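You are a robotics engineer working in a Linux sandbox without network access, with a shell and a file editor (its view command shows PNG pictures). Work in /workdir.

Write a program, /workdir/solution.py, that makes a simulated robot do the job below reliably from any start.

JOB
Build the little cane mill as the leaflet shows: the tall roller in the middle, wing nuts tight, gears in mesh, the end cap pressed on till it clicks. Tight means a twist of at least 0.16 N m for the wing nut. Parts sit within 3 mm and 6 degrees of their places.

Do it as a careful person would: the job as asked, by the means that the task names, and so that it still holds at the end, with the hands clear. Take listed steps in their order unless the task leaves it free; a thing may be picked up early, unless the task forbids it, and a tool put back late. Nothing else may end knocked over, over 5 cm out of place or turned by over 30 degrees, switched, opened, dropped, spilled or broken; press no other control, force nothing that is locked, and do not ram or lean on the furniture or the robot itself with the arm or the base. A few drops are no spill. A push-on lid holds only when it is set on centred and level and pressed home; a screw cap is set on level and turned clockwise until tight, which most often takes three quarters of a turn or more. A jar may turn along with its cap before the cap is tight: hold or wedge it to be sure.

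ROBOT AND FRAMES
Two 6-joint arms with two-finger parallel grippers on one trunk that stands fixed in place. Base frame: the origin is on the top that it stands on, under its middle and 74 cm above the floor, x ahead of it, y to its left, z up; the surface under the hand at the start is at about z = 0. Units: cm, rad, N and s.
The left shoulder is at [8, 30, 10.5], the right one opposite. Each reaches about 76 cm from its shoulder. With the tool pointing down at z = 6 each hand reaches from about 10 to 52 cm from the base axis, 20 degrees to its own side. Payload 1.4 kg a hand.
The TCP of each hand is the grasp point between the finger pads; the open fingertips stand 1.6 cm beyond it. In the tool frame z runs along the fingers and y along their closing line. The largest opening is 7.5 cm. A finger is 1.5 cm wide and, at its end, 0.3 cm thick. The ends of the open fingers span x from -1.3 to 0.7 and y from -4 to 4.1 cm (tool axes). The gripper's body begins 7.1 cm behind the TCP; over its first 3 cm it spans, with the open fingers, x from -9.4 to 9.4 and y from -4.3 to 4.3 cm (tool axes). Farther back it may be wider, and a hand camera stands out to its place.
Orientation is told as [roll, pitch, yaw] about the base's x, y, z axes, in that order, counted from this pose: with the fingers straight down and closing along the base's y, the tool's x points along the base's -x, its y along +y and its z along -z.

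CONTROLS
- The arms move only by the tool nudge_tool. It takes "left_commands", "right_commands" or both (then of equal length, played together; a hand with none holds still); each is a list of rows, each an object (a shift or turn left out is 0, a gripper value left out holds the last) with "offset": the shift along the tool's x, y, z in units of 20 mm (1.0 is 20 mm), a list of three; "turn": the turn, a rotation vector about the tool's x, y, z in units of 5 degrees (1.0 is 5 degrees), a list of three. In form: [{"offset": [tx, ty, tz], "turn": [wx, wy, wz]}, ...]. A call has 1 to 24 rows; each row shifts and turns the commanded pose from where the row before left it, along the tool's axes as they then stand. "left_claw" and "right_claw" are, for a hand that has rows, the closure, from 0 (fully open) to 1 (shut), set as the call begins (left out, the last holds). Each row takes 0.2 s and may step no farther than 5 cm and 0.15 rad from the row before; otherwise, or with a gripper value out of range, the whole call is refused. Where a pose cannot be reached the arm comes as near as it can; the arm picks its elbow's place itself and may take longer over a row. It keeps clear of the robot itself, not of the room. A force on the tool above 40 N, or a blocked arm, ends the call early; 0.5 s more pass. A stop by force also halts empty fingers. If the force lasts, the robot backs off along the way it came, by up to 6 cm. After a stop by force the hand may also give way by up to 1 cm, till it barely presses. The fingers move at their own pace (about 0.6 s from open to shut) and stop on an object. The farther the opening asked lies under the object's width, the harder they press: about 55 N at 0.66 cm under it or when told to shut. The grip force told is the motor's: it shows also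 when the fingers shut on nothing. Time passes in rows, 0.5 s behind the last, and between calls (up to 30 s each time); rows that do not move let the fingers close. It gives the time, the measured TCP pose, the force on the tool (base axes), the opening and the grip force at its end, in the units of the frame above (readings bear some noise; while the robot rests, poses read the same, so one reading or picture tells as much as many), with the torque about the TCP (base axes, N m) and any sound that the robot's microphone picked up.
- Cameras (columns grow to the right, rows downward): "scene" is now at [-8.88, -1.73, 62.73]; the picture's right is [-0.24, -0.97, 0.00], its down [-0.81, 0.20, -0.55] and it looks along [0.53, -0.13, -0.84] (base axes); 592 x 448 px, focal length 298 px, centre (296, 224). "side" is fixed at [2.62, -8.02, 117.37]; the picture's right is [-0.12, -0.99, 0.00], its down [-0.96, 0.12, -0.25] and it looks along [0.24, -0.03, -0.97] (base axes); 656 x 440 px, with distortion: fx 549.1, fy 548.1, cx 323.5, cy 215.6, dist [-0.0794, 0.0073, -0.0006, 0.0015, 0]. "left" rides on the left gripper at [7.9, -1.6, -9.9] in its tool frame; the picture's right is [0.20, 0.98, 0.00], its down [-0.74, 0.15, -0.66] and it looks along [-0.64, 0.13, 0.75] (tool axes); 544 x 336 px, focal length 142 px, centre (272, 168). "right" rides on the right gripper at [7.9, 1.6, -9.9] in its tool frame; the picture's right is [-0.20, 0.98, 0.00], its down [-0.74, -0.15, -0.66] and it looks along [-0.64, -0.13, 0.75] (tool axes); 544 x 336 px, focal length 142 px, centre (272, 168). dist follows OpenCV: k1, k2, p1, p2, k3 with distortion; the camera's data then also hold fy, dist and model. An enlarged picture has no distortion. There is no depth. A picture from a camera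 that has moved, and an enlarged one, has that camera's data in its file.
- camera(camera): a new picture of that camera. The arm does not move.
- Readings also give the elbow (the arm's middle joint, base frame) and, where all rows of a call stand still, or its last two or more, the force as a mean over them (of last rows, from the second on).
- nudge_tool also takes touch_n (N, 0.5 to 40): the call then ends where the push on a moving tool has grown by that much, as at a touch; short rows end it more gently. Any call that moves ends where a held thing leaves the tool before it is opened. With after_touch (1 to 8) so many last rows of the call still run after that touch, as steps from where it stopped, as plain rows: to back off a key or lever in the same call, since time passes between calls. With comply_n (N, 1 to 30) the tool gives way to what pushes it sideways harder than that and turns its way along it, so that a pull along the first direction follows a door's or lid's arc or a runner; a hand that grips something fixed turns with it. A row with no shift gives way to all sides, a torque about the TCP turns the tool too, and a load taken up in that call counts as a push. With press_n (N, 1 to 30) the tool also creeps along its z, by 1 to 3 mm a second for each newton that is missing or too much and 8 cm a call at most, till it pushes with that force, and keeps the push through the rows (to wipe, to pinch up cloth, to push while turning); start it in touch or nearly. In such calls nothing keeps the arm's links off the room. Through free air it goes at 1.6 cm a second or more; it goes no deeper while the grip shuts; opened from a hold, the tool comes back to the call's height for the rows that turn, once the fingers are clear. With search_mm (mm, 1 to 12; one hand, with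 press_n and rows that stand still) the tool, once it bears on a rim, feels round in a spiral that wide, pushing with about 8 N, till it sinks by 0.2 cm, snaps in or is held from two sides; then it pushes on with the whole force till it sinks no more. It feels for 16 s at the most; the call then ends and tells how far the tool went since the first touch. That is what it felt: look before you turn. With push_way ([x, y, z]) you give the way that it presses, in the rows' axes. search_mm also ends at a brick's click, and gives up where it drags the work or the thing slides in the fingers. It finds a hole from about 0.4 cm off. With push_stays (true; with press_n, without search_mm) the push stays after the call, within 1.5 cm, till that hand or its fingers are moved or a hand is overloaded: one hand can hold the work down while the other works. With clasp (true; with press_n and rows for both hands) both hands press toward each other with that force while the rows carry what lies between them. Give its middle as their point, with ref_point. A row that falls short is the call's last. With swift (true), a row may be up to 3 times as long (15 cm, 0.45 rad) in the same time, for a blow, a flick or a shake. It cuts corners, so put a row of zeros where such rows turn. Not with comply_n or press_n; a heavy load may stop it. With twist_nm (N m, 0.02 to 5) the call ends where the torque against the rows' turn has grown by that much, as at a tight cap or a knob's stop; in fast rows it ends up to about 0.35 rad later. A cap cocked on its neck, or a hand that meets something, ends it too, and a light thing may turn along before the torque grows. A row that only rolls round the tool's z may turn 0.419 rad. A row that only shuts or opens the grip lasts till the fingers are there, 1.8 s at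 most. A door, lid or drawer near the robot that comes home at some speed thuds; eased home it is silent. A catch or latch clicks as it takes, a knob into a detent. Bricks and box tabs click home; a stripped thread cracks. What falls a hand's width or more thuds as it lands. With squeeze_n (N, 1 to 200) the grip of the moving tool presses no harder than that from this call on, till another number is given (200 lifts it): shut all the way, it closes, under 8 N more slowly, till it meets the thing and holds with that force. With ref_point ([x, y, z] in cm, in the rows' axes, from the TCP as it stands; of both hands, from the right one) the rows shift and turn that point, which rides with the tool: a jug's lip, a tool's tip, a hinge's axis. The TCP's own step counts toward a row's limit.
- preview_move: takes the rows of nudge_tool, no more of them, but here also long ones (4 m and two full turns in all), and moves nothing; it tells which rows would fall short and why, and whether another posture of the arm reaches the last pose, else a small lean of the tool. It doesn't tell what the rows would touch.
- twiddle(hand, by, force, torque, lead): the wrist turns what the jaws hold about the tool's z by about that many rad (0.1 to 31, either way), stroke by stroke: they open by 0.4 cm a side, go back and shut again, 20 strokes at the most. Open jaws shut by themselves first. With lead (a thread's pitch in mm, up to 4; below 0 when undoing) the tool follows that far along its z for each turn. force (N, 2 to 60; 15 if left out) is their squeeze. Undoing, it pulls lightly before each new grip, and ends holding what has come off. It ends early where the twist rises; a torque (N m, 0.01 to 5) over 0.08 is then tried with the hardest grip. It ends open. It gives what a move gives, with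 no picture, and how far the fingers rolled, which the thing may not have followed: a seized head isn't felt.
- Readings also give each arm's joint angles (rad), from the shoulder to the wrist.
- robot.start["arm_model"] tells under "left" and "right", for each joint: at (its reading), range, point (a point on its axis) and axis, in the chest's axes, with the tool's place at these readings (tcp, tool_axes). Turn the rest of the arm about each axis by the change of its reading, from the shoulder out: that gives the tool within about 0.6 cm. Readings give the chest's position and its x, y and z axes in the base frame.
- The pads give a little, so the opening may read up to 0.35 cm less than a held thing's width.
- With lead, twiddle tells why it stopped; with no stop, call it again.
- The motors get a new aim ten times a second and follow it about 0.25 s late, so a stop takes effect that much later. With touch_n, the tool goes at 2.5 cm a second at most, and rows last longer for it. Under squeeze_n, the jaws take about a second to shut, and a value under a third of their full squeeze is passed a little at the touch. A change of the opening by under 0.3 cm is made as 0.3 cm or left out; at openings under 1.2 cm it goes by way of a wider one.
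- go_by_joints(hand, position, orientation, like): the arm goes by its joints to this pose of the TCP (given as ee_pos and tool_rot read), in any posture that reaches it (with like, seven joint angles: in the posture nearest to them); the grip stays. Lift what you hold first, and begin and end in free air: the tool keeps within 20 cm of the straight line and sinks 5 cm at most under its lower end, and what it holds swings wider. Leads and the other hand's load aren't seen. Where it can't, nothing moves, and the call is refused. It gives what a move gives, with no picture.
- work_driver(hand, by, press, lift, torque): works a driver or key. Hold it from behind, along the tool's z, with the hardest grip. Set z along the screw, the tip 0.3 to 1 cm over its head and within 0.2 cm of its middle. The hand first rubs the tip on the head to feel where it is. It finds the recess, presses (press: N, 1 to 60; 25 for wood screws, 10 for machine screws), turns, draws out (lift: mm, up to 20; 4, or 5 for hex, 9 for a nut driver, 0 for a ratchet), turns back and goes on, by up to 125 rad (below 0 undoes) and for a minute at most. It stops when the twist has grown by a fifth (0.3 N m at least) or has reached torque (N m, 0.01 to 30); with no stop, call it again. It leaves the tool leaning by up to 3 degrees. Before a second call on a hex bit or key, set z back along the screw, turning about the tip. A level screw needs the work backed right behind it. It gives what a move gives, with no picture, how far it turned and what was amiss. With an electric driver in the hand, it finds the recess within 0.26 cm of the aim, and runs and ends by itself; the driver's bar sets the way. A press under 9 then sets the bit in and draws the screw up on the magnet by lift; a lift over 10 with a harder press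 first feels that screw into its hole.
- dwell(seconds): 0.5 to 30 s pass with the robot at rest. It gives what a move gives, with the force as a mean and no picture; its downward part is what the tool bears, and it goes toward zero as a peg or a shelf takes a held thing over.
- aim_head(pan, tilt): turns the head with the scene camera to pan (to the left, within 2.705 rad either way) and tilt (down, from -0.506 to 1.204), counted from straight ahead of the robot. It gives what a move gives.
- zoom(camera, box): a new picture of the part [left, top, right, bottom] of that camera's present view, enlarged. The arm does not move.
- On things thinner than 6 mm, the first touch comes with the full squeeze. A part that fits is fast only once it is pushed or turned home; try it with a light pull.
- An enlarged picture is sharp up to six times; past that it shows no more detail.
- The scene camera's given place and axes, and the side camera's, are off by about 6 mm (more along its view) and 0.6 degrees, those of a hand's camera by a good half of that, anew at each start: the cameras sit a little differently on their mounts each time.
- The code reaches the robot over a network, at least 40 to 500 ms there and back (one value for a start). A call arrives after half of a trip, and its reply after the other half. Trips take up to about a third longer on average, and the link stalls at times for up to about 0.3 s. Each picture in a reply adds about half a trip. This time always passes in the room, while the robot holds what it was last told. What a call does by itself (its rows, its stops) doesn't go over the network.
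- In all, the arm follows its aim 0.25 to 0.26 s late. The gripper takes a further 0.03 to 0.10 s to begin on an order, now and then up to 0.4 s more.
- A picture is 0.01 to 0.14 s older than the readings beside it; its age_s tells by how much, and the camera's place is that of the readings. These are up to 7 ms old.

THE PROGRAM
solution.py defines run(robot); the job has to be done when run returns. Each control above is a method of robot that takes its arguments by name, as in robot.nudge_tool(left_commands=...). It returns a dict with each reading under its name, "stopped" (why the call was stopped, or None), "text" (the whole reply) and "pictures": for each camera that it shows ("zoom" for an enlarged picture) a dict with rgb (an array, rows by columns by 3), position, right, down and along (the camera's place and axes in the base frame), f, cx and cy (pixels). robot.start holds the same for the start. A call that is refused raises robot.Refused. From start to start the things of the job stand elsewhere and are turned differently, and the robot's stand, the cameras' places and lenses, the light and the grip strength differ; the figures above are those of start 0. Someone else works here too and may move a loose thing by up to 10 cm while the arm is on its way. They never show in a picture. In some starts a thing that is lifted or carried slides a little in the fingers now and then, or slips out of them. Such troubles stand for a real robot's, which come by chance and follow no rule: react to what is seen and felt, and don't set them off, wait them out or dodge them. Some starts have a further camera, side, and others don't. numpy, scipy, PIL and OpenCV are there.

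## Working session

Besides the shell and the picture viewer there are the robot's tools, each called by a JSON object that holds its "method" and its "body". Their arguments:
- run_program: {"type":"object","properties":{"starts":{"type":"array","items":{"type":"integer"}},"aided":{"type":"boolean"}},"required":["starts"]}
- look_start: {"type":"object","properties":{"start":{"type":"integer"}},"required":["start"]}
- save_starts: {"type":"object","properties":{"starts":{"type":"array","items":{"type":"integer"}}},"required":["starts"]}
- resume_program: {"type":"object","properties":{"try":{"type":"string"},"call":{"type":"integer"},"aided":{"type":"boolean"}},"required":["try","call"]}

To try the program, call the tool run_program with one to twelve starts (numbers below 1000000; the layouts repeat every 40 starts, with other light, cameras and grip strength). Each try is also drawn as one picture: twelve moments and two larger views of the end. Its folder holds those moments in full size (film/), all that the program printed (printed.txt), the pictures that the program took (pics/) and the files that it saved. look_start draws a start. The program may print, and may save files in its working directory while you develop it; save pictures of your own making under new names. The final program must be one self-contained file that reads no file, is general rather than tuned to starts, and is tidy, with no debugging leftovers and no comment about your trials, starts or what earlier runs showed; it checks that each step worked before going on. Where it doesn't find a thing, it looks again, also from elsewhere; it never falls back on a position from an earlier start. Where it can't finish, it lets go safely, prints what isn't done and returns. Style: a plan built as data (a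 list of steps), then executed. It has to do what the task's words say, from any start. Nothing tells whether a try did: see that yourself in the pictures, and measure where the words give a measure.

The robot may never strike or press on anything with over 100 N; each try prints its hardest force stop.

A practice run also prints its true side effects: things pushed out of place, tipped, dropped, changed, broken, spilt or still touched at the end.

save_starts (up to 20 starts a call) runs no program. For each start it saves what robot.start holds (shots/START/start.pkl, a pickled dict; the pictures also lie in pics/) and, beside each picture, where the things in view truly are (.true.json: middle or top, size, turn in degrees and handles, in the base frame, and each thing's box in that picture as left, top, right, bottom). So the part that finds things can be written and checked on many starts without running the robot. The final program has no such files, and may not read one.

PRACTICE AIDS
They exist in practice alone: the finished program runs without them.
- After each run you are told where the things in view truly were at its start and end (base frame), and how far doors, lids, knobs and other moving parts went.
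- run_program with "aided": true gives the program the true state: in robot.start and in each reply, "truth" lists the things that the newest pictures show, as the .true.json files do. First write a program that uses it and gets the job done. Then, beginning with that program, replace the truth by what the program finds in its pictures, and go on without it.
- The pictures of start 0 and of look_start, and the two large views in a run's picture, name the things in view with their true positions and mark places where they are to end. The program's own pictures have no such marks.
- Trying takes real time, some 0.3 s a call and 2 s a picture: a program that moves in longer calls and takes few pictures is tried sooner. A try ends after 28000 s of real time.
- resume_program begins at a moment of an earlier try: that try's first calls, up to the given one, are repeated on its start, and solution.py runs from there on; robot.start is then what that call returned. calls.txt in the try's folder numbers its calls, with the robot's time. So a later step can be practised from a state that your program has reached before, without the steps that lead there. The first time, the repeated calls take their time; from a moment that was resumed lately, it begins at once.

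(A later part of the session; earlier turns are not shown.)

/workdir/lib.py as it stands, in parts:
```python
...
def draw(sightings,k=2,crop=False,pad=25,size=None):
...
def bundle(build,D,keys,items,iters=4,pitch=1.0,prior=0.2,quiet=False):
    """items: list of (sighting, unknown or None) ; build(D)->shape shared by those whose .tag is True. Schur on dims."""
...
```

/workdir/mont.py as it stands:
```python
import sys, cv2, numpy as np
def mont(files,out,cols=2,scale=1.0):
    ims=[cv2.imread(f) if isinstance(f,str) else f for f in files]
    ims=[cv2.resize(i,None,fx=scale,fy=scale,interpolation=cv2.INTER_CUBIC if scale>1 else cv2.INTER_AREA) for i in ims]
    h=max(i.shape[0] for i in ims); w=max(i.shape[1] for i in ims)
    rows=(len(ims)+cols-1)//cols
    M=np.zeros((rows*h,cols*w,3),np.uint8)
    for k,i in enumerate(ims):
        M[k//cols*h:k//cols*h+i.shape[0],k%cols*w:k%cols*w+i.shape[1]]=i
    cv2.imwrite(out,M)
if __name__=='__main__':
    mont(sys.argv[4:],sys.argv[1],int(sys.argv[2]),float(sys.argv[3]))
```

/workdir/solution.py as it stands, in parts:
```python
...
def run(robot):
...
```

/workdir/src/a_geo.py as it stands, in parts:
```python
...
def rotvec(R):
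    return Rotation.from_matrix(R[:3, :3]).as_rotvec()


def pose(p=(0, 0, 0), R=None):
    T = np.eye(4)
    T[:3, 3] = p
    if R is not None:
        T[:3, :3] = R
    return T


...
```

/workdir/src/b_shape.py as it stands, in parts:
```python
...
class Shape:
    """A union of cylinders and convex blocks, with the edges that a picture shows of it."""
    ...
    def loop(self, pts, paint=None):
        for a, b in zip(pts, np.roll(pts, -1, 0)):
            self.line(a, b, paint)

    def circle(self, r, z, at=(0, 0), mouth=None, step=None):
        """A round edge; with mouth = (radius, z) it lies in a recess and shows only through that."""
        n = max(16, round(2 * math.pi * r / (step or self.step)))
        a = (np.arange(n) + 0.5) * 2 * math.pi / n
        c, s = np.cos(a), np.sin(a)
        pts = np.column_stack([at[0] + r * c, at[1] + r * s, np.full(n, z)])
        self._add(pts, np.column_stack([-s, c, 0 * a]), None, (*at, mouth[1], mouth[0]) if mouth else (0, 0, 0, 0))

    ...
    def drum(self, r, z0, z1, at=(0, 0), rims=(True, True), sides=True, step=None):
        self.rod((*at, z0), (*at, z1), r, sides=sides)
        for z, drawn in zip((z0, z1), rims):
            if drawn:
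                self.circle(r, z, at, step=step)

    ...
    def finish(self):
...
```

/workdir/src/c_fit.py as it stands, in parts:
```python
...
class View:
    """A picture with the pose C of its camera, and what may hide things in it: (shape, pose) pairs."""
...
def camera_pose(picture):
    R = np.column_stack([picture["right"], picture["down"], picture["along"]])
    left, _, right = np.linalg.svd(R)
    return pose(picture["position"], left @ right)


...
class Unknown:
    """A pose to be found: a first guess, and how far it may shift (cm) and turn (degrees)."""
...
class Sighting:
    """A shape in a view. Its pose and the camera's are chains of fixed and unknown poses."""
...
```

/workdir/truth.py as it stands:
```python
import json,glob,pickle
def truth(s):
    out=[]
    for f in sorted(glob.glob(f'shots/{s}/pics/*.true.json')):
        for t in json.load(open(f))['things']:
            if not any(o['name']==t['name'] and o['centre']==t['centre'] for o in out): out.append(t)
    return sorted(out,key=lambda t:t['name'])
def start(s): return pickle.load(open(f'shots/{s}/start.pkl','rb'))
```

{"method": "run_program", "body": {"starts": [40,41,44,45,46,51,53,56,58,65,74,78], "aided": true}}

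```text
start 40: the program crashed; ended at 1 s after 1 calls; force stops 0; side effects: none; picture: runs/011_start40/film.png
truly, at the start (base frame, cm): bronze bush middle [39.0, 16.9, 2.4], turned -136.0 degrees; side roller middle [45.4, 31.4, 2.3], turned -179.0 degrees; iron gear middle [35.6, -63.1, 2.4], turned -2.0 degrees; bronze bush middle [40.5, 7.1, 2.4], turned 178.0 degrees; king roller middle [46.5, -2.0, 8.9], turned -90.0 degrees; iron gear middle [44.1, -49.4, 2.4], turned 95.0 degrees; bronze bush middle [19.0, -20.9, 1.2], turned -80.0 degrees; side roller middle [57.8, 1.7, 2.3], turned 63.0 degrees; iron gear middle [49.1, -65.2, 2.4], turned 31.0 degrees; spacer tube middle [27.0, 6.0, 5.0], turned -90.0 degrees; spacer tube middle [27.0, -2.0, 5.0], turned -90.0 degrees; bridge plate middle [47.5, -22.0, 2.5], turned -90.0 degrees; mill crank middle [36.2, -45.1, 4.7], turned 99.0 degrees; wing nut middle [18.6, -37.9, 1.3], turned -4.0 degrees; wing nut middle [23.2, -57.6, 2.3], turned 114.0 degrees; end cap middle [17.7, -55.4, 0.8], turned -137.0 degrees
truly, at the end (base frame, cm): bronze bush middle [39.0, 16.9, 2.4], turned -136.0 degrees; side roller middle [45.4, 31.4, 2.3], turned -179.0 degrees; iron gear middle [35.6, -63.1, 2.4], turned -2.0 degrees; bronze bush middle [40.5, 7.1, 2.4], turned 178.0 degrees; king roller middle [46.5, -2.0, 8.9], turned -90.0 degrees; iron gear middle [44.1, -49.4, 2.4], turned 95.0 degrees; bronze bush middle [19.0, -20.9, 1.2], turned -80.0 degrees; side roller middle [57.8, 1.7, 2.3], turned 63.0 degrees; iron gear middle [49.1, -65.2, 2.4], turned 31.0 degrees; spacer tube middle [27.0, 6.0, 5.0], turned -90.0 degrees; spacer tube middle [27.0, -2.0, 5.0], turned -90.0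 degrees; bridge plate middle [47.5, -22.0, 2.5], turned -90.0 degrees; mill crank middle [36.2, -45.1, 4.7], turned 99.0 degrees; wing nut middle [18.6, -37.9, 1.3], turned -4.0 degrees; wing nut middle [23.2, -57.6, 2.3], turned 114.0 degrees; end cap middle [17.7, -55.4, 0.8], turned -137.0 degrees
Traceback (most recent call last):
  File "solution.py", line 14, in run
    d.call('nudge_tool',**R)
    ~~~~~~^^^^^^^^^^^^^^^^^^
  File "<string>", line 12, in call
Refused: row 1 steps farther than a row can; nothing moved

start 41: the program crashed; ended at 0 s after 1 calls; force stops 0; side effects: none; picture: runs/011_start41/film.png
truly, at the start (base frame, cm): bronze bush middle [57.5, 32.0, 1.2], turned 80.0 degrees; side roller middle [43.6, 30.5, 7.1], turned 86.0 degrees; iron gear middle [48.5, -30.8, 2.4], turned 158.0 degrees; bronze bush middle [22.6, 18.2, 2.4], turned 52.0 degrees; king roller middle [46.5, 8.0, 8.9], turned -90.0 degrees; iron gear middle [47.0, -44.5, 2.4], turned -141.0 degrees; bronze bush middle [23.1, 11.5, 2.4], turned 160.0 degrees; side roller middle [56.7, 21.8, 2.8], turned -68.0 degrees; iron gear middle [47.7, -54.4, 2.4], turned 81.0 degrees; spacer tube middle [27.0, 16.0, 5.0], turned -90.0 degrees; spacer tube middle [27.0, 8.0, 5.0], turned -90.0 degrees; bridge plate middle [47.5, -12.0, 2.5], turned -90.0 degrees; mill crank middle [32.6, -49.4, 4.7], turned -69.0 degrees; wing nut middle [20.5, -17.8, 2.3], turned 131.0 degrees; wing nut middle [17.7, -39.8, 1.1], turned -69.0 degrees; end cap middle [23.3, -40.7, 2.0], turned 12.0 degrees
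truly, at the end (base frame, cm): bronze bush middle [57.5, 32.0, 1.2], turned 80.0 degrees; side roller middle [43.6, 30.5, 7.1], turned 86.0 degrees; iron gear middle [48.5, -30.8, 2.4], turned 158.0 degrees; bronze bush middle [22.6, 18.2, 2.4], turned 52.0 degrees; king roller middle [46.5, 8.0, 8.9], turned -90.0 degrees; iron gear middle [47.0, -44.5, 2.4], turned -141.0 degrees; bronze bush middle [23.1, 11.5, 2.4], turned 160.0 degrees; side roller middle [56.7, 21.8, 2.8], turned -68.0 degrees; iron gear middle [47.7, -54.4, 2.4], turned 81.0 degrees; spacer tube middle [27.0, 16.0, 5.0], turned -90.0 degrees; spacer tube middle [27.0, 8.0, 5.0], turned -90.0 degrees; bridge plate middle [47.5, -12.0, 2.5], turned -90.0 degrees; mill crank middle [32.6, -49.4, 4.7], turned -69.0 degrees; wing nut middle [20.5, -17.8, 2.3], turned 131.0 degrees; wing nut middle [17.7, -39.8, 1.1], turned -69.0 degrees; end cap middle [23.3, -40.7, 2.0], turned 12.0 degrees
Traceback (most recent call last):
  File "solution.py", line 14, in run
    d.call('nudge_tool',**R)
    ~~~~~~^^^^^^^^^^^^^^^^^^
  File "<string>", line 12, in call
Refused: row 1 steps farther than a row can; nothing moved

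start 44: the program ran to its end; ended at 10 s after 40 calls; force stops 0; side effects: none; picture: runs/011_start44/film.png
truly, at the start (base frame, cm): bronze bush middle [50.1, 46.8, 1.2], turned 46.0 degrees; side roller middle [32.5, 51.4, 2.3], turned -179.0 degrees; iron gear middle [41.8, -19.6, 2.4], turned 87.0 degrees; bronze bush middle [21.0, 17.7, 2.4], turned -139.0 degrees; king roller middle [63.5, 23.4, 2.3], turned 91.0 degrees; iron gear middle [47.2, -49.3, 1.2], turned -151.0 degrees; bronze bush middle [18.7, -7.5, 1.2], turned 38.0 degrees; side roller middle [46.5, 27.0, 7.2], turned -90.0 degrees; iron gear middle [38.2, -48.5, 1.8], turned -158.0 degrees; spacer tube middle [27.0, 26.0, 5.0], turned -90.0 degrees; spacer tube middle [27.0, 18.0, 5.0], turned -90.0 degrees; bridge plate middle [47.5, -2.0, 2.5], turned -90.0 degrees; mill crank middle [41.2, -33.3, 4.7], turned 158.0 degrees; wing nut middle [17.0, 3.8, 1.1], turned 88.0 degrees; wing nut middle [28.4, -33.9, 2.3], turned 101.0 degrees; end cap middle [30.4, -48.6, 0.8], turned 138.0 degrees
truly, at the end (base frame, cm): bronze bush middle [50.1, 46.8, 1.2], turned 46.0 degrees; side roller middle [32.5, 51.4, 2.3], turned -179.0 degrees; iron gear middle [41.8, -19.6, 2.4], turned 87.0 degrees; bronze bush middle [21.0, 17.7, 2.4], turned -139.0 degrees; king roller middle [63.5, 23.4, 2.3], turned 91.0 degrees; iron gear middle [47.2, -49.3, 1.2], turned -151.0 degrees; bronze bush middle [18.7, -7.5, 1.2], turned 38.0 degrees; side roller middle [46.5, 27.0, 7.2], turned -90.0 degrees; iron gear middle [38.2, -48.5, 1.8], turned -158.0 degrees; spacer tube middle [27.0, 26.0, 5.0], turned -90.0 degrees; spacer tube middle [27.0, 18.0, 5.0], turned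 -90.0 degrees; bridge plate middle [47.5, -2.0, 2.5], turned -90.0 degrees; mill crank middle [41.2, -33.3, 4.7], turned 158.0 degrees; wing nut middle [17.0, 3.8, 1.1], turned 88.0 degrees; wing nut middle [28.4, -33.9, 2.3], turned 101.0 degrees; end cap middle [30.4, -48.6, 0.8], turned 138.0 degrees

start 45: the program ran to its end; ended at 16 s after 40 calls; force stops 0; side effects: none; picture: runs/011_start45/film.png
truly, at the start (base frame, cm): bronze bush middle [35.1, 28.0, 2.4], turned -100.0 degrees; side roller middle [51.7, 27.0, 7.1], turned -35.0 degrees; iron gear middle [48.0, -30.3, 2.4], turned -99.0 degrees; bronze bush middle [19.0, -5.6, 1.2], turned -169.0 degrees; king roller middle [46.5, 8.0, 8.9], turned -90.0 degrees; iron gear middle [45.7, -38.8, 2.4], turned -61.0 degrees; bronze bush middle [37.3, 19.2, 2.4], turned -107.0 degrees; side roller middle [57.2, 15.2, 2.8], turned 56.0 degrees; iron gear middle [43.8, -50.4, 2.4], turned 57.0 degrees; spacer tube middle [27.0, 16.0, 5.0], turned -90.0 degrees; spacer tube middle [27.0, 8.0, 5.0], turned -90.0 degrees; bridge plate middle [47.5, -12.0, 2.5], turned -90.0 degrees; mill crank middle [36.5, -40.7, 4.7], turned -90.0 degrees; wing nut middle [17.0, -12.4, 0.8], turned -75.0 degrees; wing nut middle [21.9, -40.7, 2.3], turned -124.0 degrees; end cap middle [16.6, -48.2, 0.8], turned 19.0 degrees
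truly, at the end (base frame, cm): bronze bush middle [35.1, 28.0, 2.4], turned -100.0 degrees; side roller middle [51.7, 27.0, 7.1], turned -35.0 degrees; iron gear middle [48.0, -30.3, 2.4], turned -99.0 degrees; bronze bush middle [19.0, -5.6, 1.2], turned -169.0 degrees; king roller middle [46.5, 8.0, 8.9], turned -90.0 degrees; iron gear middle [45.7, -38.8, 2.4], turned -61.0 degrees; bronze bush middle [37.3, 19.2, 2.4], turned -107.0 degrees; side roller middle [57.2, 15.2, 2.8], turned 56.0 degrees; iron gear middle [43.8, -50.4, 2.4], turned 57.0 degrees; spacer tube middle [27.0, 16.0, 5.0], turned -90.0 degrees; spacer tube middle [27.0, 8.0, 5.0], turned -90.0 degrees; bridge plate middle [47.5, -12.0, 2.5], turned -90.0 degrees; mill crank middle [36.5, -40.7, 4.7], turned -90.0 degrees; wing nut middle [17.0, -12.4, 0.8], turned -75.0 degrees; wing nut middle [21.9, -40.7, 2.3], turned -124.0 degrees; end cap middle [16.6, -48.2, 0.8], turned 19.0 degrees

start 46: the program ran to its end; ended at 11 s after 40 calls; force stops 0; side effects: none; picture: runs/011_start46/film.png
truly, at the start (base frame, cm): bronze bush middle [34.3, 17.9, 2.4], turned 123.0 degrees; side roller middle [41.7, 20.8, 7.1], turned -95.0 degrees; iron gear middle [49.7, -40.8, 2.4], turned -78.0 degrees; bronze bush middle [36.6, 0.1, 2.4], turned 14.0 degrees; king roller middle [52.5, -12.3, 3.5], turned 3.0 degrees; iron gear middle [46.5, -51.0, 2.4], turned -90.0 degrees; bronze bush middle [18.8, 6.5, 1.2], turned 134.0 degrees; side roller middle [52.0, 9.3, 7.1], turned 112.0 degrees; iron gear middle [45.0, -58.7, 2.4], turned 76.0 degrees; spacer tube middle [27.0, 6.0, 5.0], turned -90.0 degrees; spacer tube middle [27.0, -2.0, 5.0], turned -90.0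 degrees; bridge plate middle [47.5, -22.0, 2.5], turned -90.0 degrees; mill crank middle [33.6, -53.5, 4.7], turned -133.0 degrees; wing nut middle [18.8, -21.5, 1.5], turned 180.0 degrees; wing nut middle [17.2, -62.7, 0.8], turned -79.0 degrees; end cap middle [28.5, -67.5, 0.8], turned -2.0 degrees
truly, at the end (base frame, cm): bronze bush middle [34.3, 17.9, 2.4], turned 123.0 degrees; side roller middle [41.7, 20.8, 7.1], turned -95.0 degrees; iron gear middle [49.7, -40.8, 2.4], turned -78.0 degrees; bronze bush middle [36.6, 0.1, 2.4], turned 14.0 degrees; king roller middle [52.5, -12.3, 3.5], turned 3.0 degrees; iron gear middle [46.5, -51.0, 2.4], turned -90.0 degrees; bronze bush middle [18.8, 6.5, 1.2], turned 134.0 degrees; side roller middle [52.0, 9.3, 7.1], turned 112.0 degrees; iron gear middle [45.0, -58.7, 2.4], turned 76.0 degrees; spacer tube middle [27.0, 6.0, 5.0], turned -90.0 degrees; spacer tube middle [27.0, -2.0, 5.0], turned -90.0 degrees; bridge plate middle [47.5, -22.0, 2.5], turned -90.0 degrees; mill crank middle [33.6, -53.5, 4.7], turned -133.0 degrees; wing nut middle [18.8, -21.5, 1.5], turned 180.0 degrees; wing nut middle [17.2, -62.7, 0.8], turned -79.0 degrees; end cap middle [28.5, -67.5, 0.8], turned -2.0 degrees

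start 51: the program ran to its end; ended at 21 s after 42 calls; force stops 0; side effects: none; picture: runs/011_start51/film.png
truly, at the start (base frame, cm): bronze bush middle [40.6, 25.3, 2.4], turned -26.0 degrees; side roller middle [51.1, 24.9, 7.1], turned 158.0 degrees; iron gear middle [40.5, -58.9, 1.2], turned 4.0 degrees; bronze bush middle [14.6, 7.1, 1.2], turned 110.0 degrees; king roller middle [56.2, -0.9, 2.3], turned 175.0 degrees; iron gear middle [34.9, -33.6, 2.4], turned -4.0 degrees; bronze bush middle [42.2, -3.3, 2.4], turned -87.0 degrees; side roller middle [52.4, 18.1, 7.1], turned -175.0 degrees; iron gear middle [42.8, -31.9, 2.4], turned 83.0 degrees; spacer tube middle [27.0, 16.0, 5.0], turned -90.0 degrees; spacer tube middle [27.0, 8.0, 5.0], turned -90.0 degrees; bridge plate middle [47.5, -12.0, 2.5], turned -90.0 degrees; mill crank middle [41.8, -47.1, 4.7], turned -179.0 degrees; wing nut middle [18.1, -29.1, 1.1], turned 8.0 degrees; wing nut middle [22.3, -51.5, 2.3], turned -122.0 degrees; mill foot middle [31.2, -12.0, 7.7], turned -90.0 degrees
truly, at the end (base frame, cm): bronze bush middle [40.6, 25.3, 2.4], turned -26.0 degrees; side roller middle [51.1, 24.9, 7.1], turned 158.0 degrees; iron gear middle [40.5, -58.9, 1.2], turned 4.0 degrees; bronze bush middle [14.6, 7.1, 1.2], turned 110.0 degrees; king roller middle [56.2, -0.9, 2.3], turned 175.0 degrees; iron gear middle [34.9, -33.6, 2.4], turned -4.0 degrees; bronze bush middle [42.2, -3.3, 2.4], turned -87.0 degrees; side roller middle [52.4, 18.1, 7.1], turned -175.0 degrees; iron gear middle [42.8, -31.9, 2.4], turned 83.0 degrees; spacer tube middle [27.0, 16.0, 5.0], turned -90.0 degrees; spacer tube middle [27.0, 8.0, 5.0], turned -90.0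 degrees; bridge plate middle [47.5, -12.0, 2.5], turned -90.0 degrees; mill crank middle [41.8, -47.1, 4.7], turned -179.0 degrees; wing nut middle [18.1, -29.1, 1.1], turned 8.0 degrees; wing nut middle [22.3, -51.5, 2.3], turned -122.0 degrees; end cap middle [22.1, -41.9, 2.0], turned 0.0 degrees

start 53: the program ran to its end; ended at 19 s after 40 calls; force stops 0; side effects: none; picture: runs/011_start53/film.png
truly, at the start (base frame, cm): bronze bush middle [38.6, 16.3, 2.4], turned -69.0 degrees; side roller middle [45.4, 21.6, 7.1], turned 119.0 degrees; iron gear middle [50.1, -43.2, 2.4], turned 178.0 degrees; bronze bush middle [17.9, -13.6, 1.2], turned -156.0 degrees; king roller middle [46.5, -2.0, 8.9], turned -90.0 degrees; iron gear middle [38.4, -69.7, 1.2], turned -104.0 degrees; bronze bush middle [21.9, 11.5, 2.4], turned 98.0 degrees; side roller middle [51.7, 16.3, 3.5], turned -27.0 degrees; iron gear middle [46.9, -64.1, 2.4], turned -87.0 degrees; spacer tube middle [27.0, 6.0, 5.0], turned -90.0 degrees; spacer tube middle [27.0, -2.0, 5.0], turned -90.0 degrees; bridge plate middle [47.5, -22.0, 2.5], turned -90.0 degrees; mill crank middle [36.2, -53.0, 4.7], turned -118.0 degrees; wing nut middle [16.9, -45.3, 0.9], turned 128.0 degrees; wing nut middle [23.7, -56.2, 2.3], turned 171.0 degrees; end cap middle [27.5, -63.1, 2.0], turned -64.0 degrees
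truly, at the end (base frame, cm): bronze bush middle [38.6, 16.3, 2.4], turned -69.0 degrees; side roller middle [45.4, 21.6, 7.1], turned 119.0 degrees; iron gear middle [50.1, -43.2, 2.4], turned 178.0 degrees; bronze bush middle [17.9, -13.6, 1.2], turned -156.0 degrees; king roller middle [46.5, -2.0, 8.9], turned -90.0 degrees; iron gear middle [38.4, -69.7, 1.2], turned -104.0 degrees; bronze bush middle [21.9, 11.5, 2.4], turned 98.0 degrees; side roller middle [51.7, 16.3, 3.5], turned -27.0 degrees; iron gear middle [46.9, -64.1, 2.4], turned -87.0 degrees; spacer tube middle [27.0, 6.0, 5.0], turned -90.0 degrees; spacer tube middle [27.0, -2.0, 5.0], turned -90.0 degrees; bridge plate middle [47.5, -22.0, 2.5], turned -90.0 degrees; mill crank middle [36.2, -53.0, 4.7], turned -118.0 degrees; wing nut middle [16.9, -45.3, 0.9], turned 128.0 degrees; wing nut middle [23.7, -56.2, 2.3], turned 171.0 degrees; end cap middle [27.5, -63.1, 2.0], turned -64.0 degrees

start 56: the program ran to its end; ended at 12 s after 40 calls; force stops 0; side effects: none; picture: runs/011_start56/film.png
truly, at the start (base frame, cm): bronze bush middle [33.8, 39.4, 2.4], turned 153.0 degrees; side roller middle [35.0, 35.7, 3.5], turned 92.0 degrees; iron gear middle [43.5, -33.9, 2.4], turned 150.0 degrees; bronze bush middle [23.2, 33.9, 2.4], turned 19.0 degrees; king roller middle [63.2, 34.1, 2.3], turned 90.0 degrees; iron gear middle [32.6, -47.9, 1.9], turned 162.0 degrees; bronze bush middle [18.1, 1.9, 1.2], turned 109.0 degrees; side roller middle [53.7, 25.4, 5.9], turned -19.0 degrees; iron gear middle [44.8, -49.6, 1.2], turned 47.0 degrees; spacer tube middle [27.0, 26.0, 5.0], turned -90.0 degrees; spacer tube middle [27.0, 18.0, 5.0], turned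 -90.0 degrees; bridge plate middle [47.5, -2.0, 2.5], turned -90.0 degrees; mill crank middle [36.5, -30.7, 4.7], turned -90.0 degrees; wing nut middle [22.6, -19.5, 2.3], turned 149.0 degrees; wing nut middle [21.7, -43.2, 2.3], turned -65.0 degrees; end cap middle [28.0, -31.6, 2.0], turned -83.0 degrees
truly, at the end (base frame, cm): bronze bush middle [33.8, 39.4, 2.4], turned 153.0 degrees; side roller middle [35.0, 35.7, 3.5], turned 92.0 degrees; iron gear middle [43.5, -33.9, 2.4], turned 150.0 degrees; bronze bush middle [23.2, 33.9, 2.4], turned 19.0 degrees; king roller middle [63.2, 34.1, 2.3], turned 90.0 degrees; iron gear middle [32.6, -47.9, 1.9], turned 162.0 degrees; bronze bush middle [18.1, 1.9, 1.2], turned 109.0 degrees; side roller middle [53.7, 25.4, 5.9], turned -19.0 degrees; iron gear middle [44.8, -49.6, 1.2], turned 47.0 degrees; spacer tube middle [27.0, 26.0, 5.0], turned -90.0 degrees; spacer tube middle [27.0, 18.0, 5.0], turned -90.0 degrees; bridge plate middle [47.5, -2.0, 2.5], turned -90.0 degrees; mill crank middle [36.5, -30.7, 4.7], turned -90.0 degrees; wing nut middle [22.6, -19.5, 2.3], turned 149.0 degrees; wing nut middle [21.7, -43.2, 2.3], turned -65.0 degrees; end cap middle [28.0, -31.6, 2.0], turned -83.0 degrees

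start 58: the program ran to its end; ended at 21 s after 40 calls; force stops 0; side effects: none; picture: runs/011_start58/film.png
truly, at the start (base frame, cm): bronze bush middle [31.9, 43.2, 1.2], turned -165.0 degrees; side roller middle [53.7, 28.5, 5.9], turned -61.0 degrees; iron gear middle [44.7, -29.4, 2.4], turned 146.0 degrees; bronze bush middle [13.1, 10.0, 1.2], turned 13.0 degrees; king roller middle [57.7, 23.8, 2.5], turned 112.0 degrees; iron gear middle [38.1, -44.3, 2.4], turned 85.0 degrees; bronze bush middle [21.3, 33.9, 2.4], turned -131.0 degrees; side roller middle [46.5, 27.0, 7.2], turned -90.0 degrees; iron gear middle [46.5, -40.0, 2.4], turned -90.0 degrees; spacer tube middle [27.0, 26.0, 5.0], turned -90.0 degrees; spacer tube middle [27.0, 18.0, 5.0], turned -90.0 degrees; bridge plate middle [47.5, -2.0, 2.5], turned -90.0 degrees; mill crank middle [32.9, -25.2, 4.7], turned 62.0 degrees; wing nut middle [17.9, -23.0, 1.1], turned -1.0 degrees; wing nut middle [21.1, -41.8, 2.3], turned 75.0 degrees; end cap middle [25.9, -47.8, 0.8], turned -107.0 degrees
truly, at the end (base frame, cm): bronze bush middle [31.9, 43.2, 1.2], turned -165.0 degrees; side roller middle [53.7, 28.5, 5.9], turned -61.0 degrees; iron gear middle [44.7, -29.4, 2.4], turned 146.0 degrees; bronze bush middle [13.1, 10.0, 1.2], turned 13.0 degrees; king roller middle [57.7, 23.8, 2.5], turned 112.0 degrees; iron gear middle [38.1, -44.3, 2.4], turned 85.0 degrees; bronze bush middle [21.3, 33.9, 2.4], turned -131.0 degrees; side roller middle [46.5, 27.0, 7.2], turned -90.0 degrees; iron gear middle [46.5, -40.0, 2.4], turned -90.0 degrees; spacer tube middle [27.0, 26.0, 5.0], turned -90.0 degrees; spacer tube middle [27.0, 18.0, 5.0], turned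 -90.0 degrees; bridge plate middle [47.5, -2.0, 2.5], turned -90.0 degrees; mill crank middle [32.9, -25.2, 4.7], turned 62.0 degrees; wing nut middle [17.9, -23.0, 1.1], turned -1.0 degrees; wing nut middle [21.1, -41.8, 2.3], turned 75.0 degrees; end cap middle [25.9, -47.8, 0.8], turned -107.0 degrees

start 65: the program ran to its end; ended at 16 s after 40 calls; force stops 0; side effects: none; picture: runs/011_start65/film.png
truly, at the start (base frame, cm): bronze bush middle [52.5, 12.6, 2.4], turned 38.0 degrees; side roller middle [38.5, 18.7, 7.1], turned 108.0 degrees; iron gear middle [42.6, -39.9, 2.4], turned 164.0 degrees; bronze bush middle [42.0, 12.9, 2.4], turned -4.0 degrees; king roller middle [56.1, -11.3, 2.3], turned -5.0 degrees; iron gear middle [46.5, -51.0, 2.4], turned -90.0 degrees; bronze bush middle [30.2, 13.8, 2.4], turned 75.0 degrees; side roller middle [46.5, 7.0, 7.2], turned -90.0 degrees; iron gear middle [35.9, -63.0, 2.4], turned 4.0 degrees; spacer tube middle [27.0, 6.0, 5.0], turned -90.0 degrees; spacer tube middle [27.0, -2.0, 5.0], turned -90.0 degrees; bridge plate middle [47.5, -22.0, 2.5], turned -90.0 degrees; mill crank middle [36.5, -50.7, 4.7], turned -90.0 degrees; wing nut middle [20.2, -32.0, 2.3], turned 41.0 degrees; wing nut middle [18.9, -59.4, 1.5], turned -26.0 degrees; end cap middle [26.0, -67.0, 1.3], turned -143.0 degrees
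truly, at the end (base frame, cm): bronze bush middle [52.5, 12.6, 2.4], turned 38.0 degrees; side roller middle [38.5, 18.7, 7.1], turned 108.0 degrees; iron gear middle [42.6, -39.9, 2.4], turned 164.0 degrees; bronze bush middle [42.0, 12.9, 2.4], turned -4.0 degrees; king roller middle [56.1, -11.3, 2.3], turned -5.0 degrees; iron gear middle [46.5, -51.0, 2.4], turned -90.0 degrees; bronze bush middle [30.2, 13.8, 2.4], turned 75.0 degrees; side roller middle [46.5, 7.0, 7.2], turned -90.0 degrees; iron gear middle [35.9, -63.0, 2.4], turned 4.0 degrees; spacer tube middle [27.0, 6.0, 5.0], turned -90.0 degrees; spacer tube middle [27.0, -2.0, 5.0], turned -90.0 degrees; bridge plate middle [47.5, -22.0, 2.5], turned -90.0 degrees; mill crank middle [36.5, -50.7, 4.7], turned -90.0 degrees; wing nut middle [20.2, -32.0, 2.3], turned 41.0 degrees; wing nut middle [18.9, -59.4, 1.5], turned -26.0 degrees; end cap middle [26.0, -67.0, 1.3], turned -143.0 degrees

start 74: the program ran to its end; ended at 17 s after 40 calls; force stops 0; side effects: none; picture: runs/011_start74/film.png
truly, at the start (base frame, cm): bronze bush middle [29.1, 34.1, 2.4], turned -49.0 degrees; side roller middle [41.9, 35.5, 7.1], turned 97.0 degrees; iron gear middle [41.5, -27.0, 2.4], turned -90.0 degrees; bronze bush middle [36.6, 29.6, 2.4], turned 38.0 degrees; king roller middle [41.5, 13.0, 8.9], turned -90.0 degrees; iron gear middle [43.5, -40.5, 2.4], turned 157.0 degrees; bronze bush middle [27.8, 10.6, 2.4], turned 170.0 degrees; side roller middle [47.4, 22.7, 7.1], turned -147.0 degrees; iron gear middle [34.3, -49.2, 2.4], turned 61.0 degrees; spacer tube middle [22.0, 21.0, 5.0], turned -90.0 degrees; spacer tube middle [22.0, 13.0, 5.0], turned -90.0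 degrees; bridge plate middle [42.5, -7.0, 2.5], turned -90.0 degrees; mill crank middle [38.8, -33.4, 4.7], turned -1.0 degrees; wing nut middle [13.1, -20.5, 1.1], turned 54.0 degrees; wing nut middle [11.9, -42.1, 0.9], turned 84.0 degrees; end cap middle [21.6, -46.7, 2.0], turned 145.0 degrees
truly, at the end (base frame, cm): bronze bush middle [29.1, 34.1, 2.4], turned -49.0 degrees; side roller middle [41.9, 35.5, 7.1], turned 97.0 degrees; iron gear middle [41.5, -27.0, 2.4], turned -90.0 degrees; bronze bush middle [36.6, 29.6, 2.4], turned 38.0 degrees; king roller middle [41.5, 13.0, 8.9], turned -90.0 degrees; iron gear middle [43.5, -40.5, 2.4], turned 157.0 degrees; bronze bush middle [27.8, 10.6, 2.4], turned 170.0 degrees; side roller middle [47.4, 22.7, 7.1], turned -147.0 degrees; iron gear middle [34.3, -49.2, 2.4], turned 61.0 degrees; spacer tube middle [22.0, 21.0, 5.0], turned -90.0 degrees; spacer tube middle [22.0, 13.0, 5.0], turned -90.0 degrees; bridge plate middle [42.5, -7.0, 2.5], turned -90.0 degrees; mill crank middle [38.8, -33.4, 4.7], turned -1.0 degrees; wing nut middle [13.1, -20.5, 1.1], turned 54.0 degrees; end cap middle [21.6, -46.7, 2.0], turned 145.0 degrees

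start 78: the program ran to its end; ended at 31 s after 40 calls; force stops 0; side effects: none; picture: runs/011_start78/film.png
truly, at the start (base frame, cm): bronze bush middle [32.2, 23.3, 1.4], turned 13.0 degrees; side roller middle [62.4, 20.2, 2.3], turned 92.0 degrees; iron gear middle [45.5, -40.8, 2.4], turned 152.0 degrees; bronze bush middle [22.3, -4.9, 2.4], turned 97.0 degrees; king roller middle [58.5, 1.3, 2.5], turned -103.0 degrees; iron gear middle [45.2, -51.1, 2.4], turned -78.0 degrees; bronze bush middle [12.7, 14.8, 1.2], turned 23.0 degrees; side roller middle [53.7, 5.1, 5.9], turned -92.0 degrees; iron gear middle [40.5, -68.9, 1.8], turned 28.0 degrees; spacer tube middle [27.0, 6.0, 5.0], turned -90.0 degrees; spacer tube middle [27.0, -2.0, 5.0], turned -90.0 degrees; bridge plate middle [47.5, -22.0, 2.5], turned -90.0 degrees; mill crank middle [36.5, -50.7, 4.7], turned -90.0 degrees; wing nut middle [23.2, -43.7, 2.3], turned 153.0 degrees; wing nut middle [25.0, -54.9, 2.3], turned -29.0 degrees; end cap middle [25.0, -67.7, 1.0], turned -19.0 degrees
truly, at the end (base frame, cm): bronze bush middle [32.2, 23.3, 1.4], turned 13.0 degrees; side roller middle [62.4, 20.2, 2.3], turned 92.0 degrees; iron gear middle [45.5, -40.8, 2.4], turned 152.0 degrees; bronze bush middle [22.3, -4.9, 2.4], turned 97.0 degrees; king roller middle [58.5, 1.3, 2.5], turned -103.0 degrees; iron gear middle [45.2, -51.1, 2.4], turned -78.0 degrees; bronze bush middle [12.7, 14.8, 1.2], turned 23.0 degrees; side roller middle [53.7, 5.1, 5.9], turned -92.0 degrees; iron gear middle [40.5, -68.9, 1.8], turned 28.0 degrees; spacer tube middle [27.0, 6.0, 5.0], turned -90.0 degrees; spacer tube middle [27.0, -2.0, 5.0], turned -90.0 degrees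; bridge plate middle [47.5, -22.0, 2.5], turned -90.0 degrees; mill crank middle [36.5, -50.7, 4.7], turned -90.0 degrees; wing nut middle [23.2, -43.7, 2.3], turned 153.0 degrees; wing nut middle [25.0, -54.9, 2.3], turned -29.0 degrees; end cap middle [25.0, -67.7, 1.0], turned -19.0 degrees
```

```bash
cd /workdir; for d in runs/01[1-9]* runs/02*; do echo $d $(tail -1 $d/log.txt) $(stat -c %y $d/data.pkl | cut -c12-19) $(du -sm $d | cut -f1); done
```

```text
runs/011_start40 7
runs/011_start41 8
runs/011_start44 32 done 02:41:01 37
runs/011_start45 35 done 02:41:03 35
runs/011_start46 35 done 02:40:41 40
runs/011_start51 41 done 02:41:09 40
runs/011_start53 42 done 02:40:47 37
runs/011_start56 25 done 02:41:18 40
runs/011_start58 44 done 02:40:49 36
runs/011_start65 36 done 02:41:04 40
runs/011_start74 41 done 02:40:44 36
runs/011_start78 37 done 02:41:26 35
runs/02*stat: cannot statx 'runs/011_start40/data.pkl': No such file or directory
stat: cannot statx 'runs/011_start41/data.pkl': No such file or directory
tail: cannot open 'runs/02*/log.txt' for reading: No such file or directory
stat: cannot statx 'runs/02*/data.pkl': No such file or directory
du: cannot access 'runs/02*': No such file or directory
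```

```bash
cd /workdir; cat >> lib.py <<'E'
def load(path):
    L=pickle.load(open(path,'rb'))
    for e in L:
        if 'pic' in e and e['pic']['rgb'].ndim<3: e['pic']['rgb']=cv2.imdecode(e['pic']['rgb'],1)
    return L
E
cat > tmp/v1.py <<'E'
exec(open('lib.py').read())
ims=[]
for s in (44,46):
    L=load('runs/011_start%d/data.pkl'%s)
    ims+=[e['pic']['rgb'][...,::-1] for e in L if e['tag'] in('wide','full')]
for e in L[:8]: print({k:v for k,v in e['pic'].items() if k!='rgb'})
mont(ims,'tmp/a.png',4,0.75)
E
python tmp/v1.py | cut -c1-420
```

```text
{'position': array([-8.73, -2.39, 63.11]), 'right': array([-0.313, -0.95 ,  0.   ]), 'down': array([-0.769,  0.254, -0.587]), 'along': array([ 0.557, -0.184, -0.81 ]), 'f': 243.2, 'cx': 296.0, 'cy': 224.0, 'age_s': 0.035}
{'position': array([-8.73, -2.39, 63.11]), 'right': array([-0.313, -0.95 ,  0.   ]), 'down': array([-0.769,  0.254, -0.587]), 'along': array([ 0.557, -0.184, -0.81 ]), 'f': 739.6, 'cx': 253.6, 'cy': 266.7, 'age_s': 0.035}
{'position': array([-8.73, -2.39, 63.11]), 'right': array([-0.313, -0.95 ,  0.   ]), 'down': array([-0.769,  0.254, -0.587]), 'along': array([ 0.557, -0.184, -0.81 ]), 'f': 739.6, 'cx': 608.0, 'cy': 191.9, 'age_s': 0.036}
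{'position': array([-8.73, -2.39, 63.11]), 'right': array([-0.313, -0.95 ,  0.   ]), 'down': array([-0.769,  0.254, -0.587]), 'along': array([ 0.557, -0.184, -0.81 ]), 'f': 740.1, 'cx': -54.2, 'cy': 308.6, 'age_s': 0.046}
{'position': array([ -5.04, -23.45, 146.12]), 'right': array([ 0.117, -0.993,  0.   ]), 'down': array([-0.959, -0.113, -0.26 ]), 'along': array([ 0.258,  0.03 , -0.966]), 'f': 553.9, 'cx': 323.5, 'cy': 215.6, 'fy': 552.9, 'dist': array([-0.079,  0.007, -0.001,  0.002,  0.   ]), 'model': 'radial', 'age_s': 0.033}
{'position': array([ -5.04, -23.45, 146.12]), 'right': array([ 0.117, -0.993,  0.   ]), 'down': array([-0.959, -0.113, -0.26 ]), 'along': array([ 0.258,  0.03 , -0.966]), 'f': 1424.4, 'cx': 295.0, 'cy': 248.7, 'age_s': 0.043}
{'position': array([ -5.04, -23.45, 146.12]), 'right': array([ 0.117, -0.993,  0.   ]), 'down': array([-0.959, -0.113, -0.26 ]), 'along': array([ 0.258,  0.03 , -0.966]), 'f': 1403.6, 'cx': 633.8, 'cy': 305.6, 'age_s': 0.053}
{'position': array([ -5.04, -23.45, 146.12]), 'right': array([ 0.117, -0.993,  0.   ]), 'down': array([-0.959, -0.113, -0.26 ]), 'along': array([ 0.258,  0.03 , -0.966]), 'f': 1404.6, 'cx': -29.4, 'cy': 164.2, 'age_s': 0.053}
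```

View /workdir/tmp/a.png

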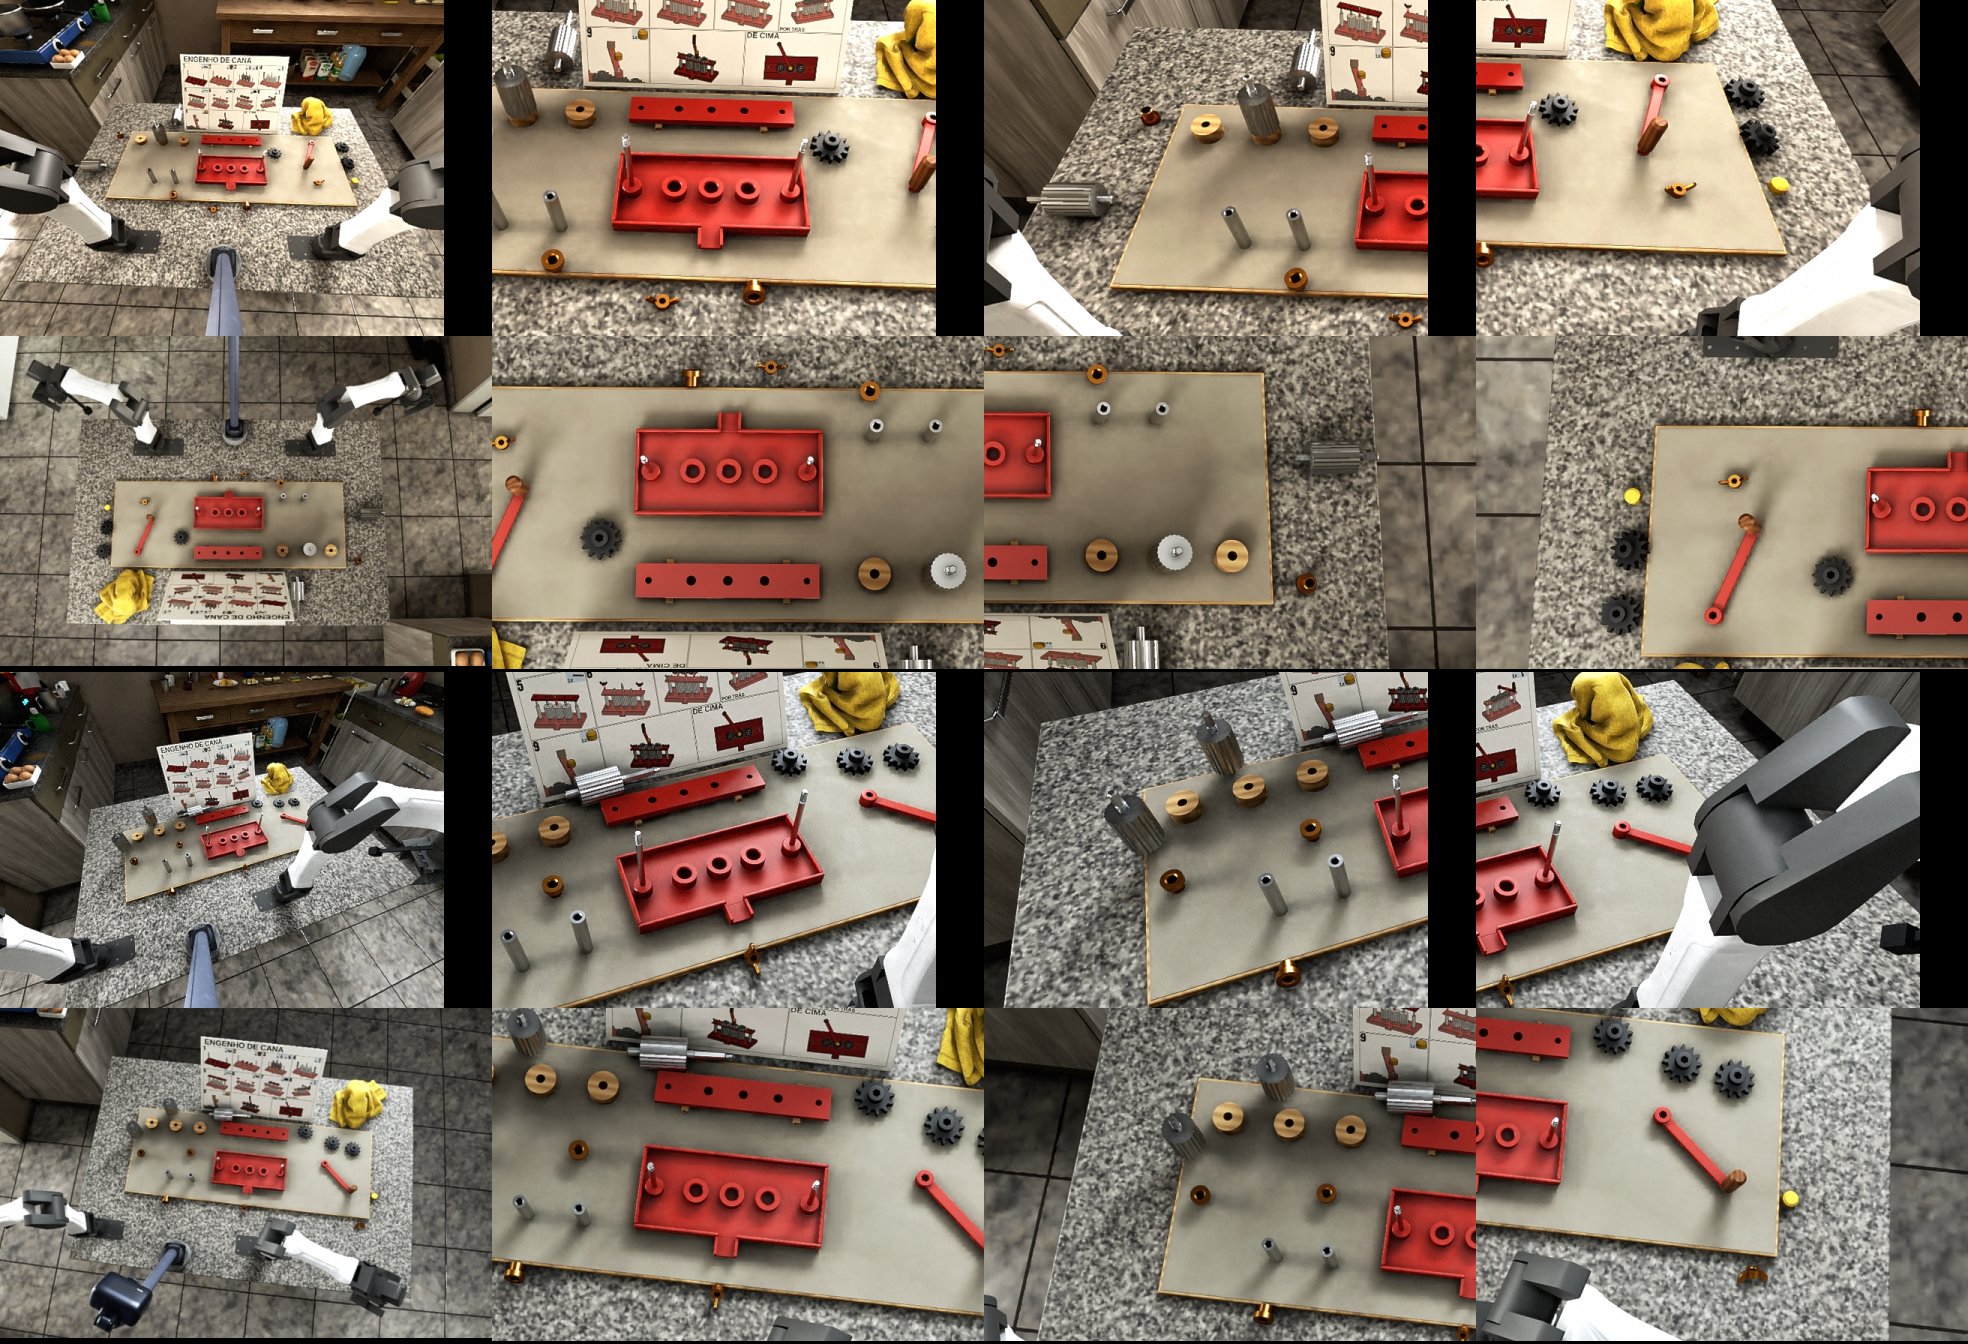

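```bash
cd /workdir; cat > tmp/f1.py <<'E'
exec(open('lib.py').read())
D=dict(h=2.2,rho=.2,br=1.7,bz=2.5,bore=.93,ch=1.07,cd=.15,p=5.0,sp=10.8,sr=1.3,sz=2.5,floor=1.0,st=12.9,str=.4,str2=.3,w=6,l=13,bx=15,bh=.62,bs=.43,bt=1.8,
 x0=-11.3,x1=21.3,y0=-44,y1=44,e=.45,hx=14,hy=20,hp=9,hr=2.1,hh=2.1,hb=.65,lx0=23,lx1=33,lz0=-1,lz1=27,ly0=-20.5,ly1=20.5,sw=1.6,sl=8.5,sh=1.6)
def foot(D):
    s=Shape(0.3,COLOURED); h,r=D['h'],D['rho']; w,l=D['w'],D['l']
    s.box(-w+r,w-r,-l+r,l-r,0,D['floor'],False); s.box(-8.5,-6,-1.5,1.5,0,1,False)
    c=np.array([(-w+r,-l+r),(w-r,-l+r),(w-r,l-r),(-w+r,l-r)])
    runs=[(c[0],c[1]),(c[1],c[2]),(c[2],c[3]),(c[3],(c[3][0],2)),((c[0][0],-2),c[0])]
    for a,b in runs:
        s.rod((*a,h-r),(*b,h-r),r,paint=OUTLINE)
        lo,hi=np.minimum(a,b)-r,np.maximum(a,b)+r
        s.box(lo[0],hi[0],lo[1],hi[1],0,h-r,False)
    for y in(-1,0,1):
        at=(0,y*D['p']); s.drum(D['br'],D['floor'],D['bz'],at,(False,True),False,step=.15); s.circle(D['ch'],D['bz'],at,step=.15); s.circle(D['bore'],D['bz']-D['cd'],at,(D['ch'],D['bz']),step=.15)
        s.circle(D['bh'],D['bt'],(D['bx'],y*D['p']),step=.15)
        at=(D['hx'],D['hy']+(y+1)*D['hp']); s.drum(D['hr'],0,D['hh'],at,(False,True)); s.circle(D['hb'],D['hh'],at)
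    for y in(-1,1):
        at=(0,y*D['sp']); s.drum(D['sr'],D['floor'],D['sz'],at,(False,True),False,step=.15); s.drum(D['str'],D['sz'],D['st']-.2,at,(False,False)); s.circle(D['str2'],D['st'],at)
        s.circle(D['bs'],D['bt'],(D['bx'],y*D['sp']),step=.15)
    s.box(D['bx']-2.3,D['bx']+2.3,-12.5,12.5,D['bt']-1,D['bt'])
    s.step=.6
    e=D['e']; s.loop([(D['x0']+e,D['y0']+e,0),(D['x1']-e,D['y0']+e,0),(D['x1']-e,D['y1']-e,0),(D['x0']+e,D['y1']-e,0)])
    s.box(D['x0'],D['x1'],D['y0'],D['y1'],-1.2,0,False); s.loop([(D['x0'],D['y0'],0),(D['x1'],D['y0'],0),(D['x1'],D['y1'],0),(D['x0'],D['y1'],0)],OUTLINE)
    s.step=.3
    return s.finish()
if __name__=='__main__':
  sh=foot(D); items=[]; cal={}
  for st in (44,45,46,51,53,56,58,65,74,78):
    L=load('runs/011_start%d/data.pkl'%st); b=[t for t in L[-1]['truth'] if t['name']=='bridge plate'][0]['centre']; M=pose((b[0]-15,b[1],1.2))
    for cam in('scene','side'):
        vs=[View(e['pic'],camera_pose(e['pic'])) for e in L if e['tag']=='wide' and e['cam']==cam]
        u=Unknown(M,1,1); S=[Sighting(v,sh,[u],most=600) for v in vs]; f=Fit(S,[u]).run((1,.5,.2,.05,0)); print(st,cam,'%.2f'%f.score,np.round(u.T[:3,3]-M[:3,3],2),rotvec(u.T)/DEG); u.guess=u.T
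        items.append((S,[u]))
  D=bundle(foot,D,[k for k in D if k not in('floor','l','lx0','lx1','lz0','lz1','ly0','ly1','sw','sl','sh','bore','cd','str2')],items,5,quiet=True)
  mont([draw([s],1.5) for S,U in items[:2] for s in S],'tmp/a.png',2,1)
  pickle.dump([(S[0].view.C,U[0].T) for S,U in items],open('tmp/cal.pkl','wb'))
E
time python tmp/f1.py
```

```text
44 scene 0.43 [ 0.53  0.39 -0.46] [0.133 0.399 0.066]
44 side 0.48 [-0.1  -1.42 -0.13] [-0.44  -0.106  0.372]
45 scene 0.44 [ 0.88  0.07 -0.16] [-0.118  0.053  0.215]
45 side 0.40 [-0.07  0.58  0.07] [-0.002 -0.057 -0.103]
46 scene 0.46 [ 0.02  0.68 -0.91] [0.353 0.759 0.411]
46 side 0.49 [ 0.96  0.49 -0.38] [ 0.165 -0.225  0.249]
51 scene 0.42 [ 0.22  0.38 -0.35] [-0.188  0.145  0.707]
51 side 0.46 [ 0.07  0.4  -0.49] [ 0.109 -0.109 -0.086]
53 scene 0.46 [ 0.82 -0.06  0.62] [-0.078 -0.6   -0.033]
53 side 0.51 [ 0.52 -0.27 -0.21] [-0.003 -0.174 -0.245]
56 scene 0.45 [ 0.78  0.38 -1.5 ] [ 0.136 -0.052  0.14 ]
56 side 0.43 [-0.16 -0.06 -0.37] [-0.35  -0.005  0.104]
58 scene 0.44 [ 1.35 -0.88 -0.3 ] [-0.638 -0.253 -0.327]
58 side 0.46 [ 0.53 -0.08 -0.77] [ 0.012  0.036 -0.405]
65 scene 0.43 [-0.41  0.09 -0.08] [ 0.528 -0.066 -0.052]
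65 side 0.45 [-0.49 -0.32 -0.16] [-0.112  0.15  -0.101]
74 scene 0.46 [-0.26  0.5  -0.76] [0.372 0.336 0.012]
74 side 0.50 [ 0.99 -0.02 -1.23] [-0.235 -0.446  0.083]
78 scene 0.48 [ 0.06 -0.62 -0.46] [-0.372  0.511 -0.142]
78 side 0.48 [ 0.16  0.47 -0.47] [ 0.275 -0.31  -0.095]
0.626 h=2.200 rho=0.200 br=1.699 bz=2.678 ch=0.911 p=4.999 sp=10.807 sr=1.293 sz=2.656 st=13.060 str=0.383 w=6.000 bx=15.000 bh=0.601 bs=0.392 bt=1.925 x0=-12.106 x1=20.489 y0=-43.996 y1=43.989 e=0.028 hx=13.982 hy=19.991 hp=9.001 hr=2.207 hh=2.238 hb=0.608
sd h:0.200 rho:0.200 br:0.002 bz:0.011 ch:0.003 p:0.003 sp:0.004 sr:0.003 sz:0.013 st:0.016 str:0.002 w:0.200 bx:0.007 bh:0.004 bs:0.005 bt:0.008 x0:0.007 x1:0.009 y0:0.015 y1:0.015 e:0.003 hx:0.008 hy:0.008 hp:0.005 hr:0.003 hh:0.012 hb:0.005
real	1m0.171s
user	1m4.026s
sys	0m0.513s
```

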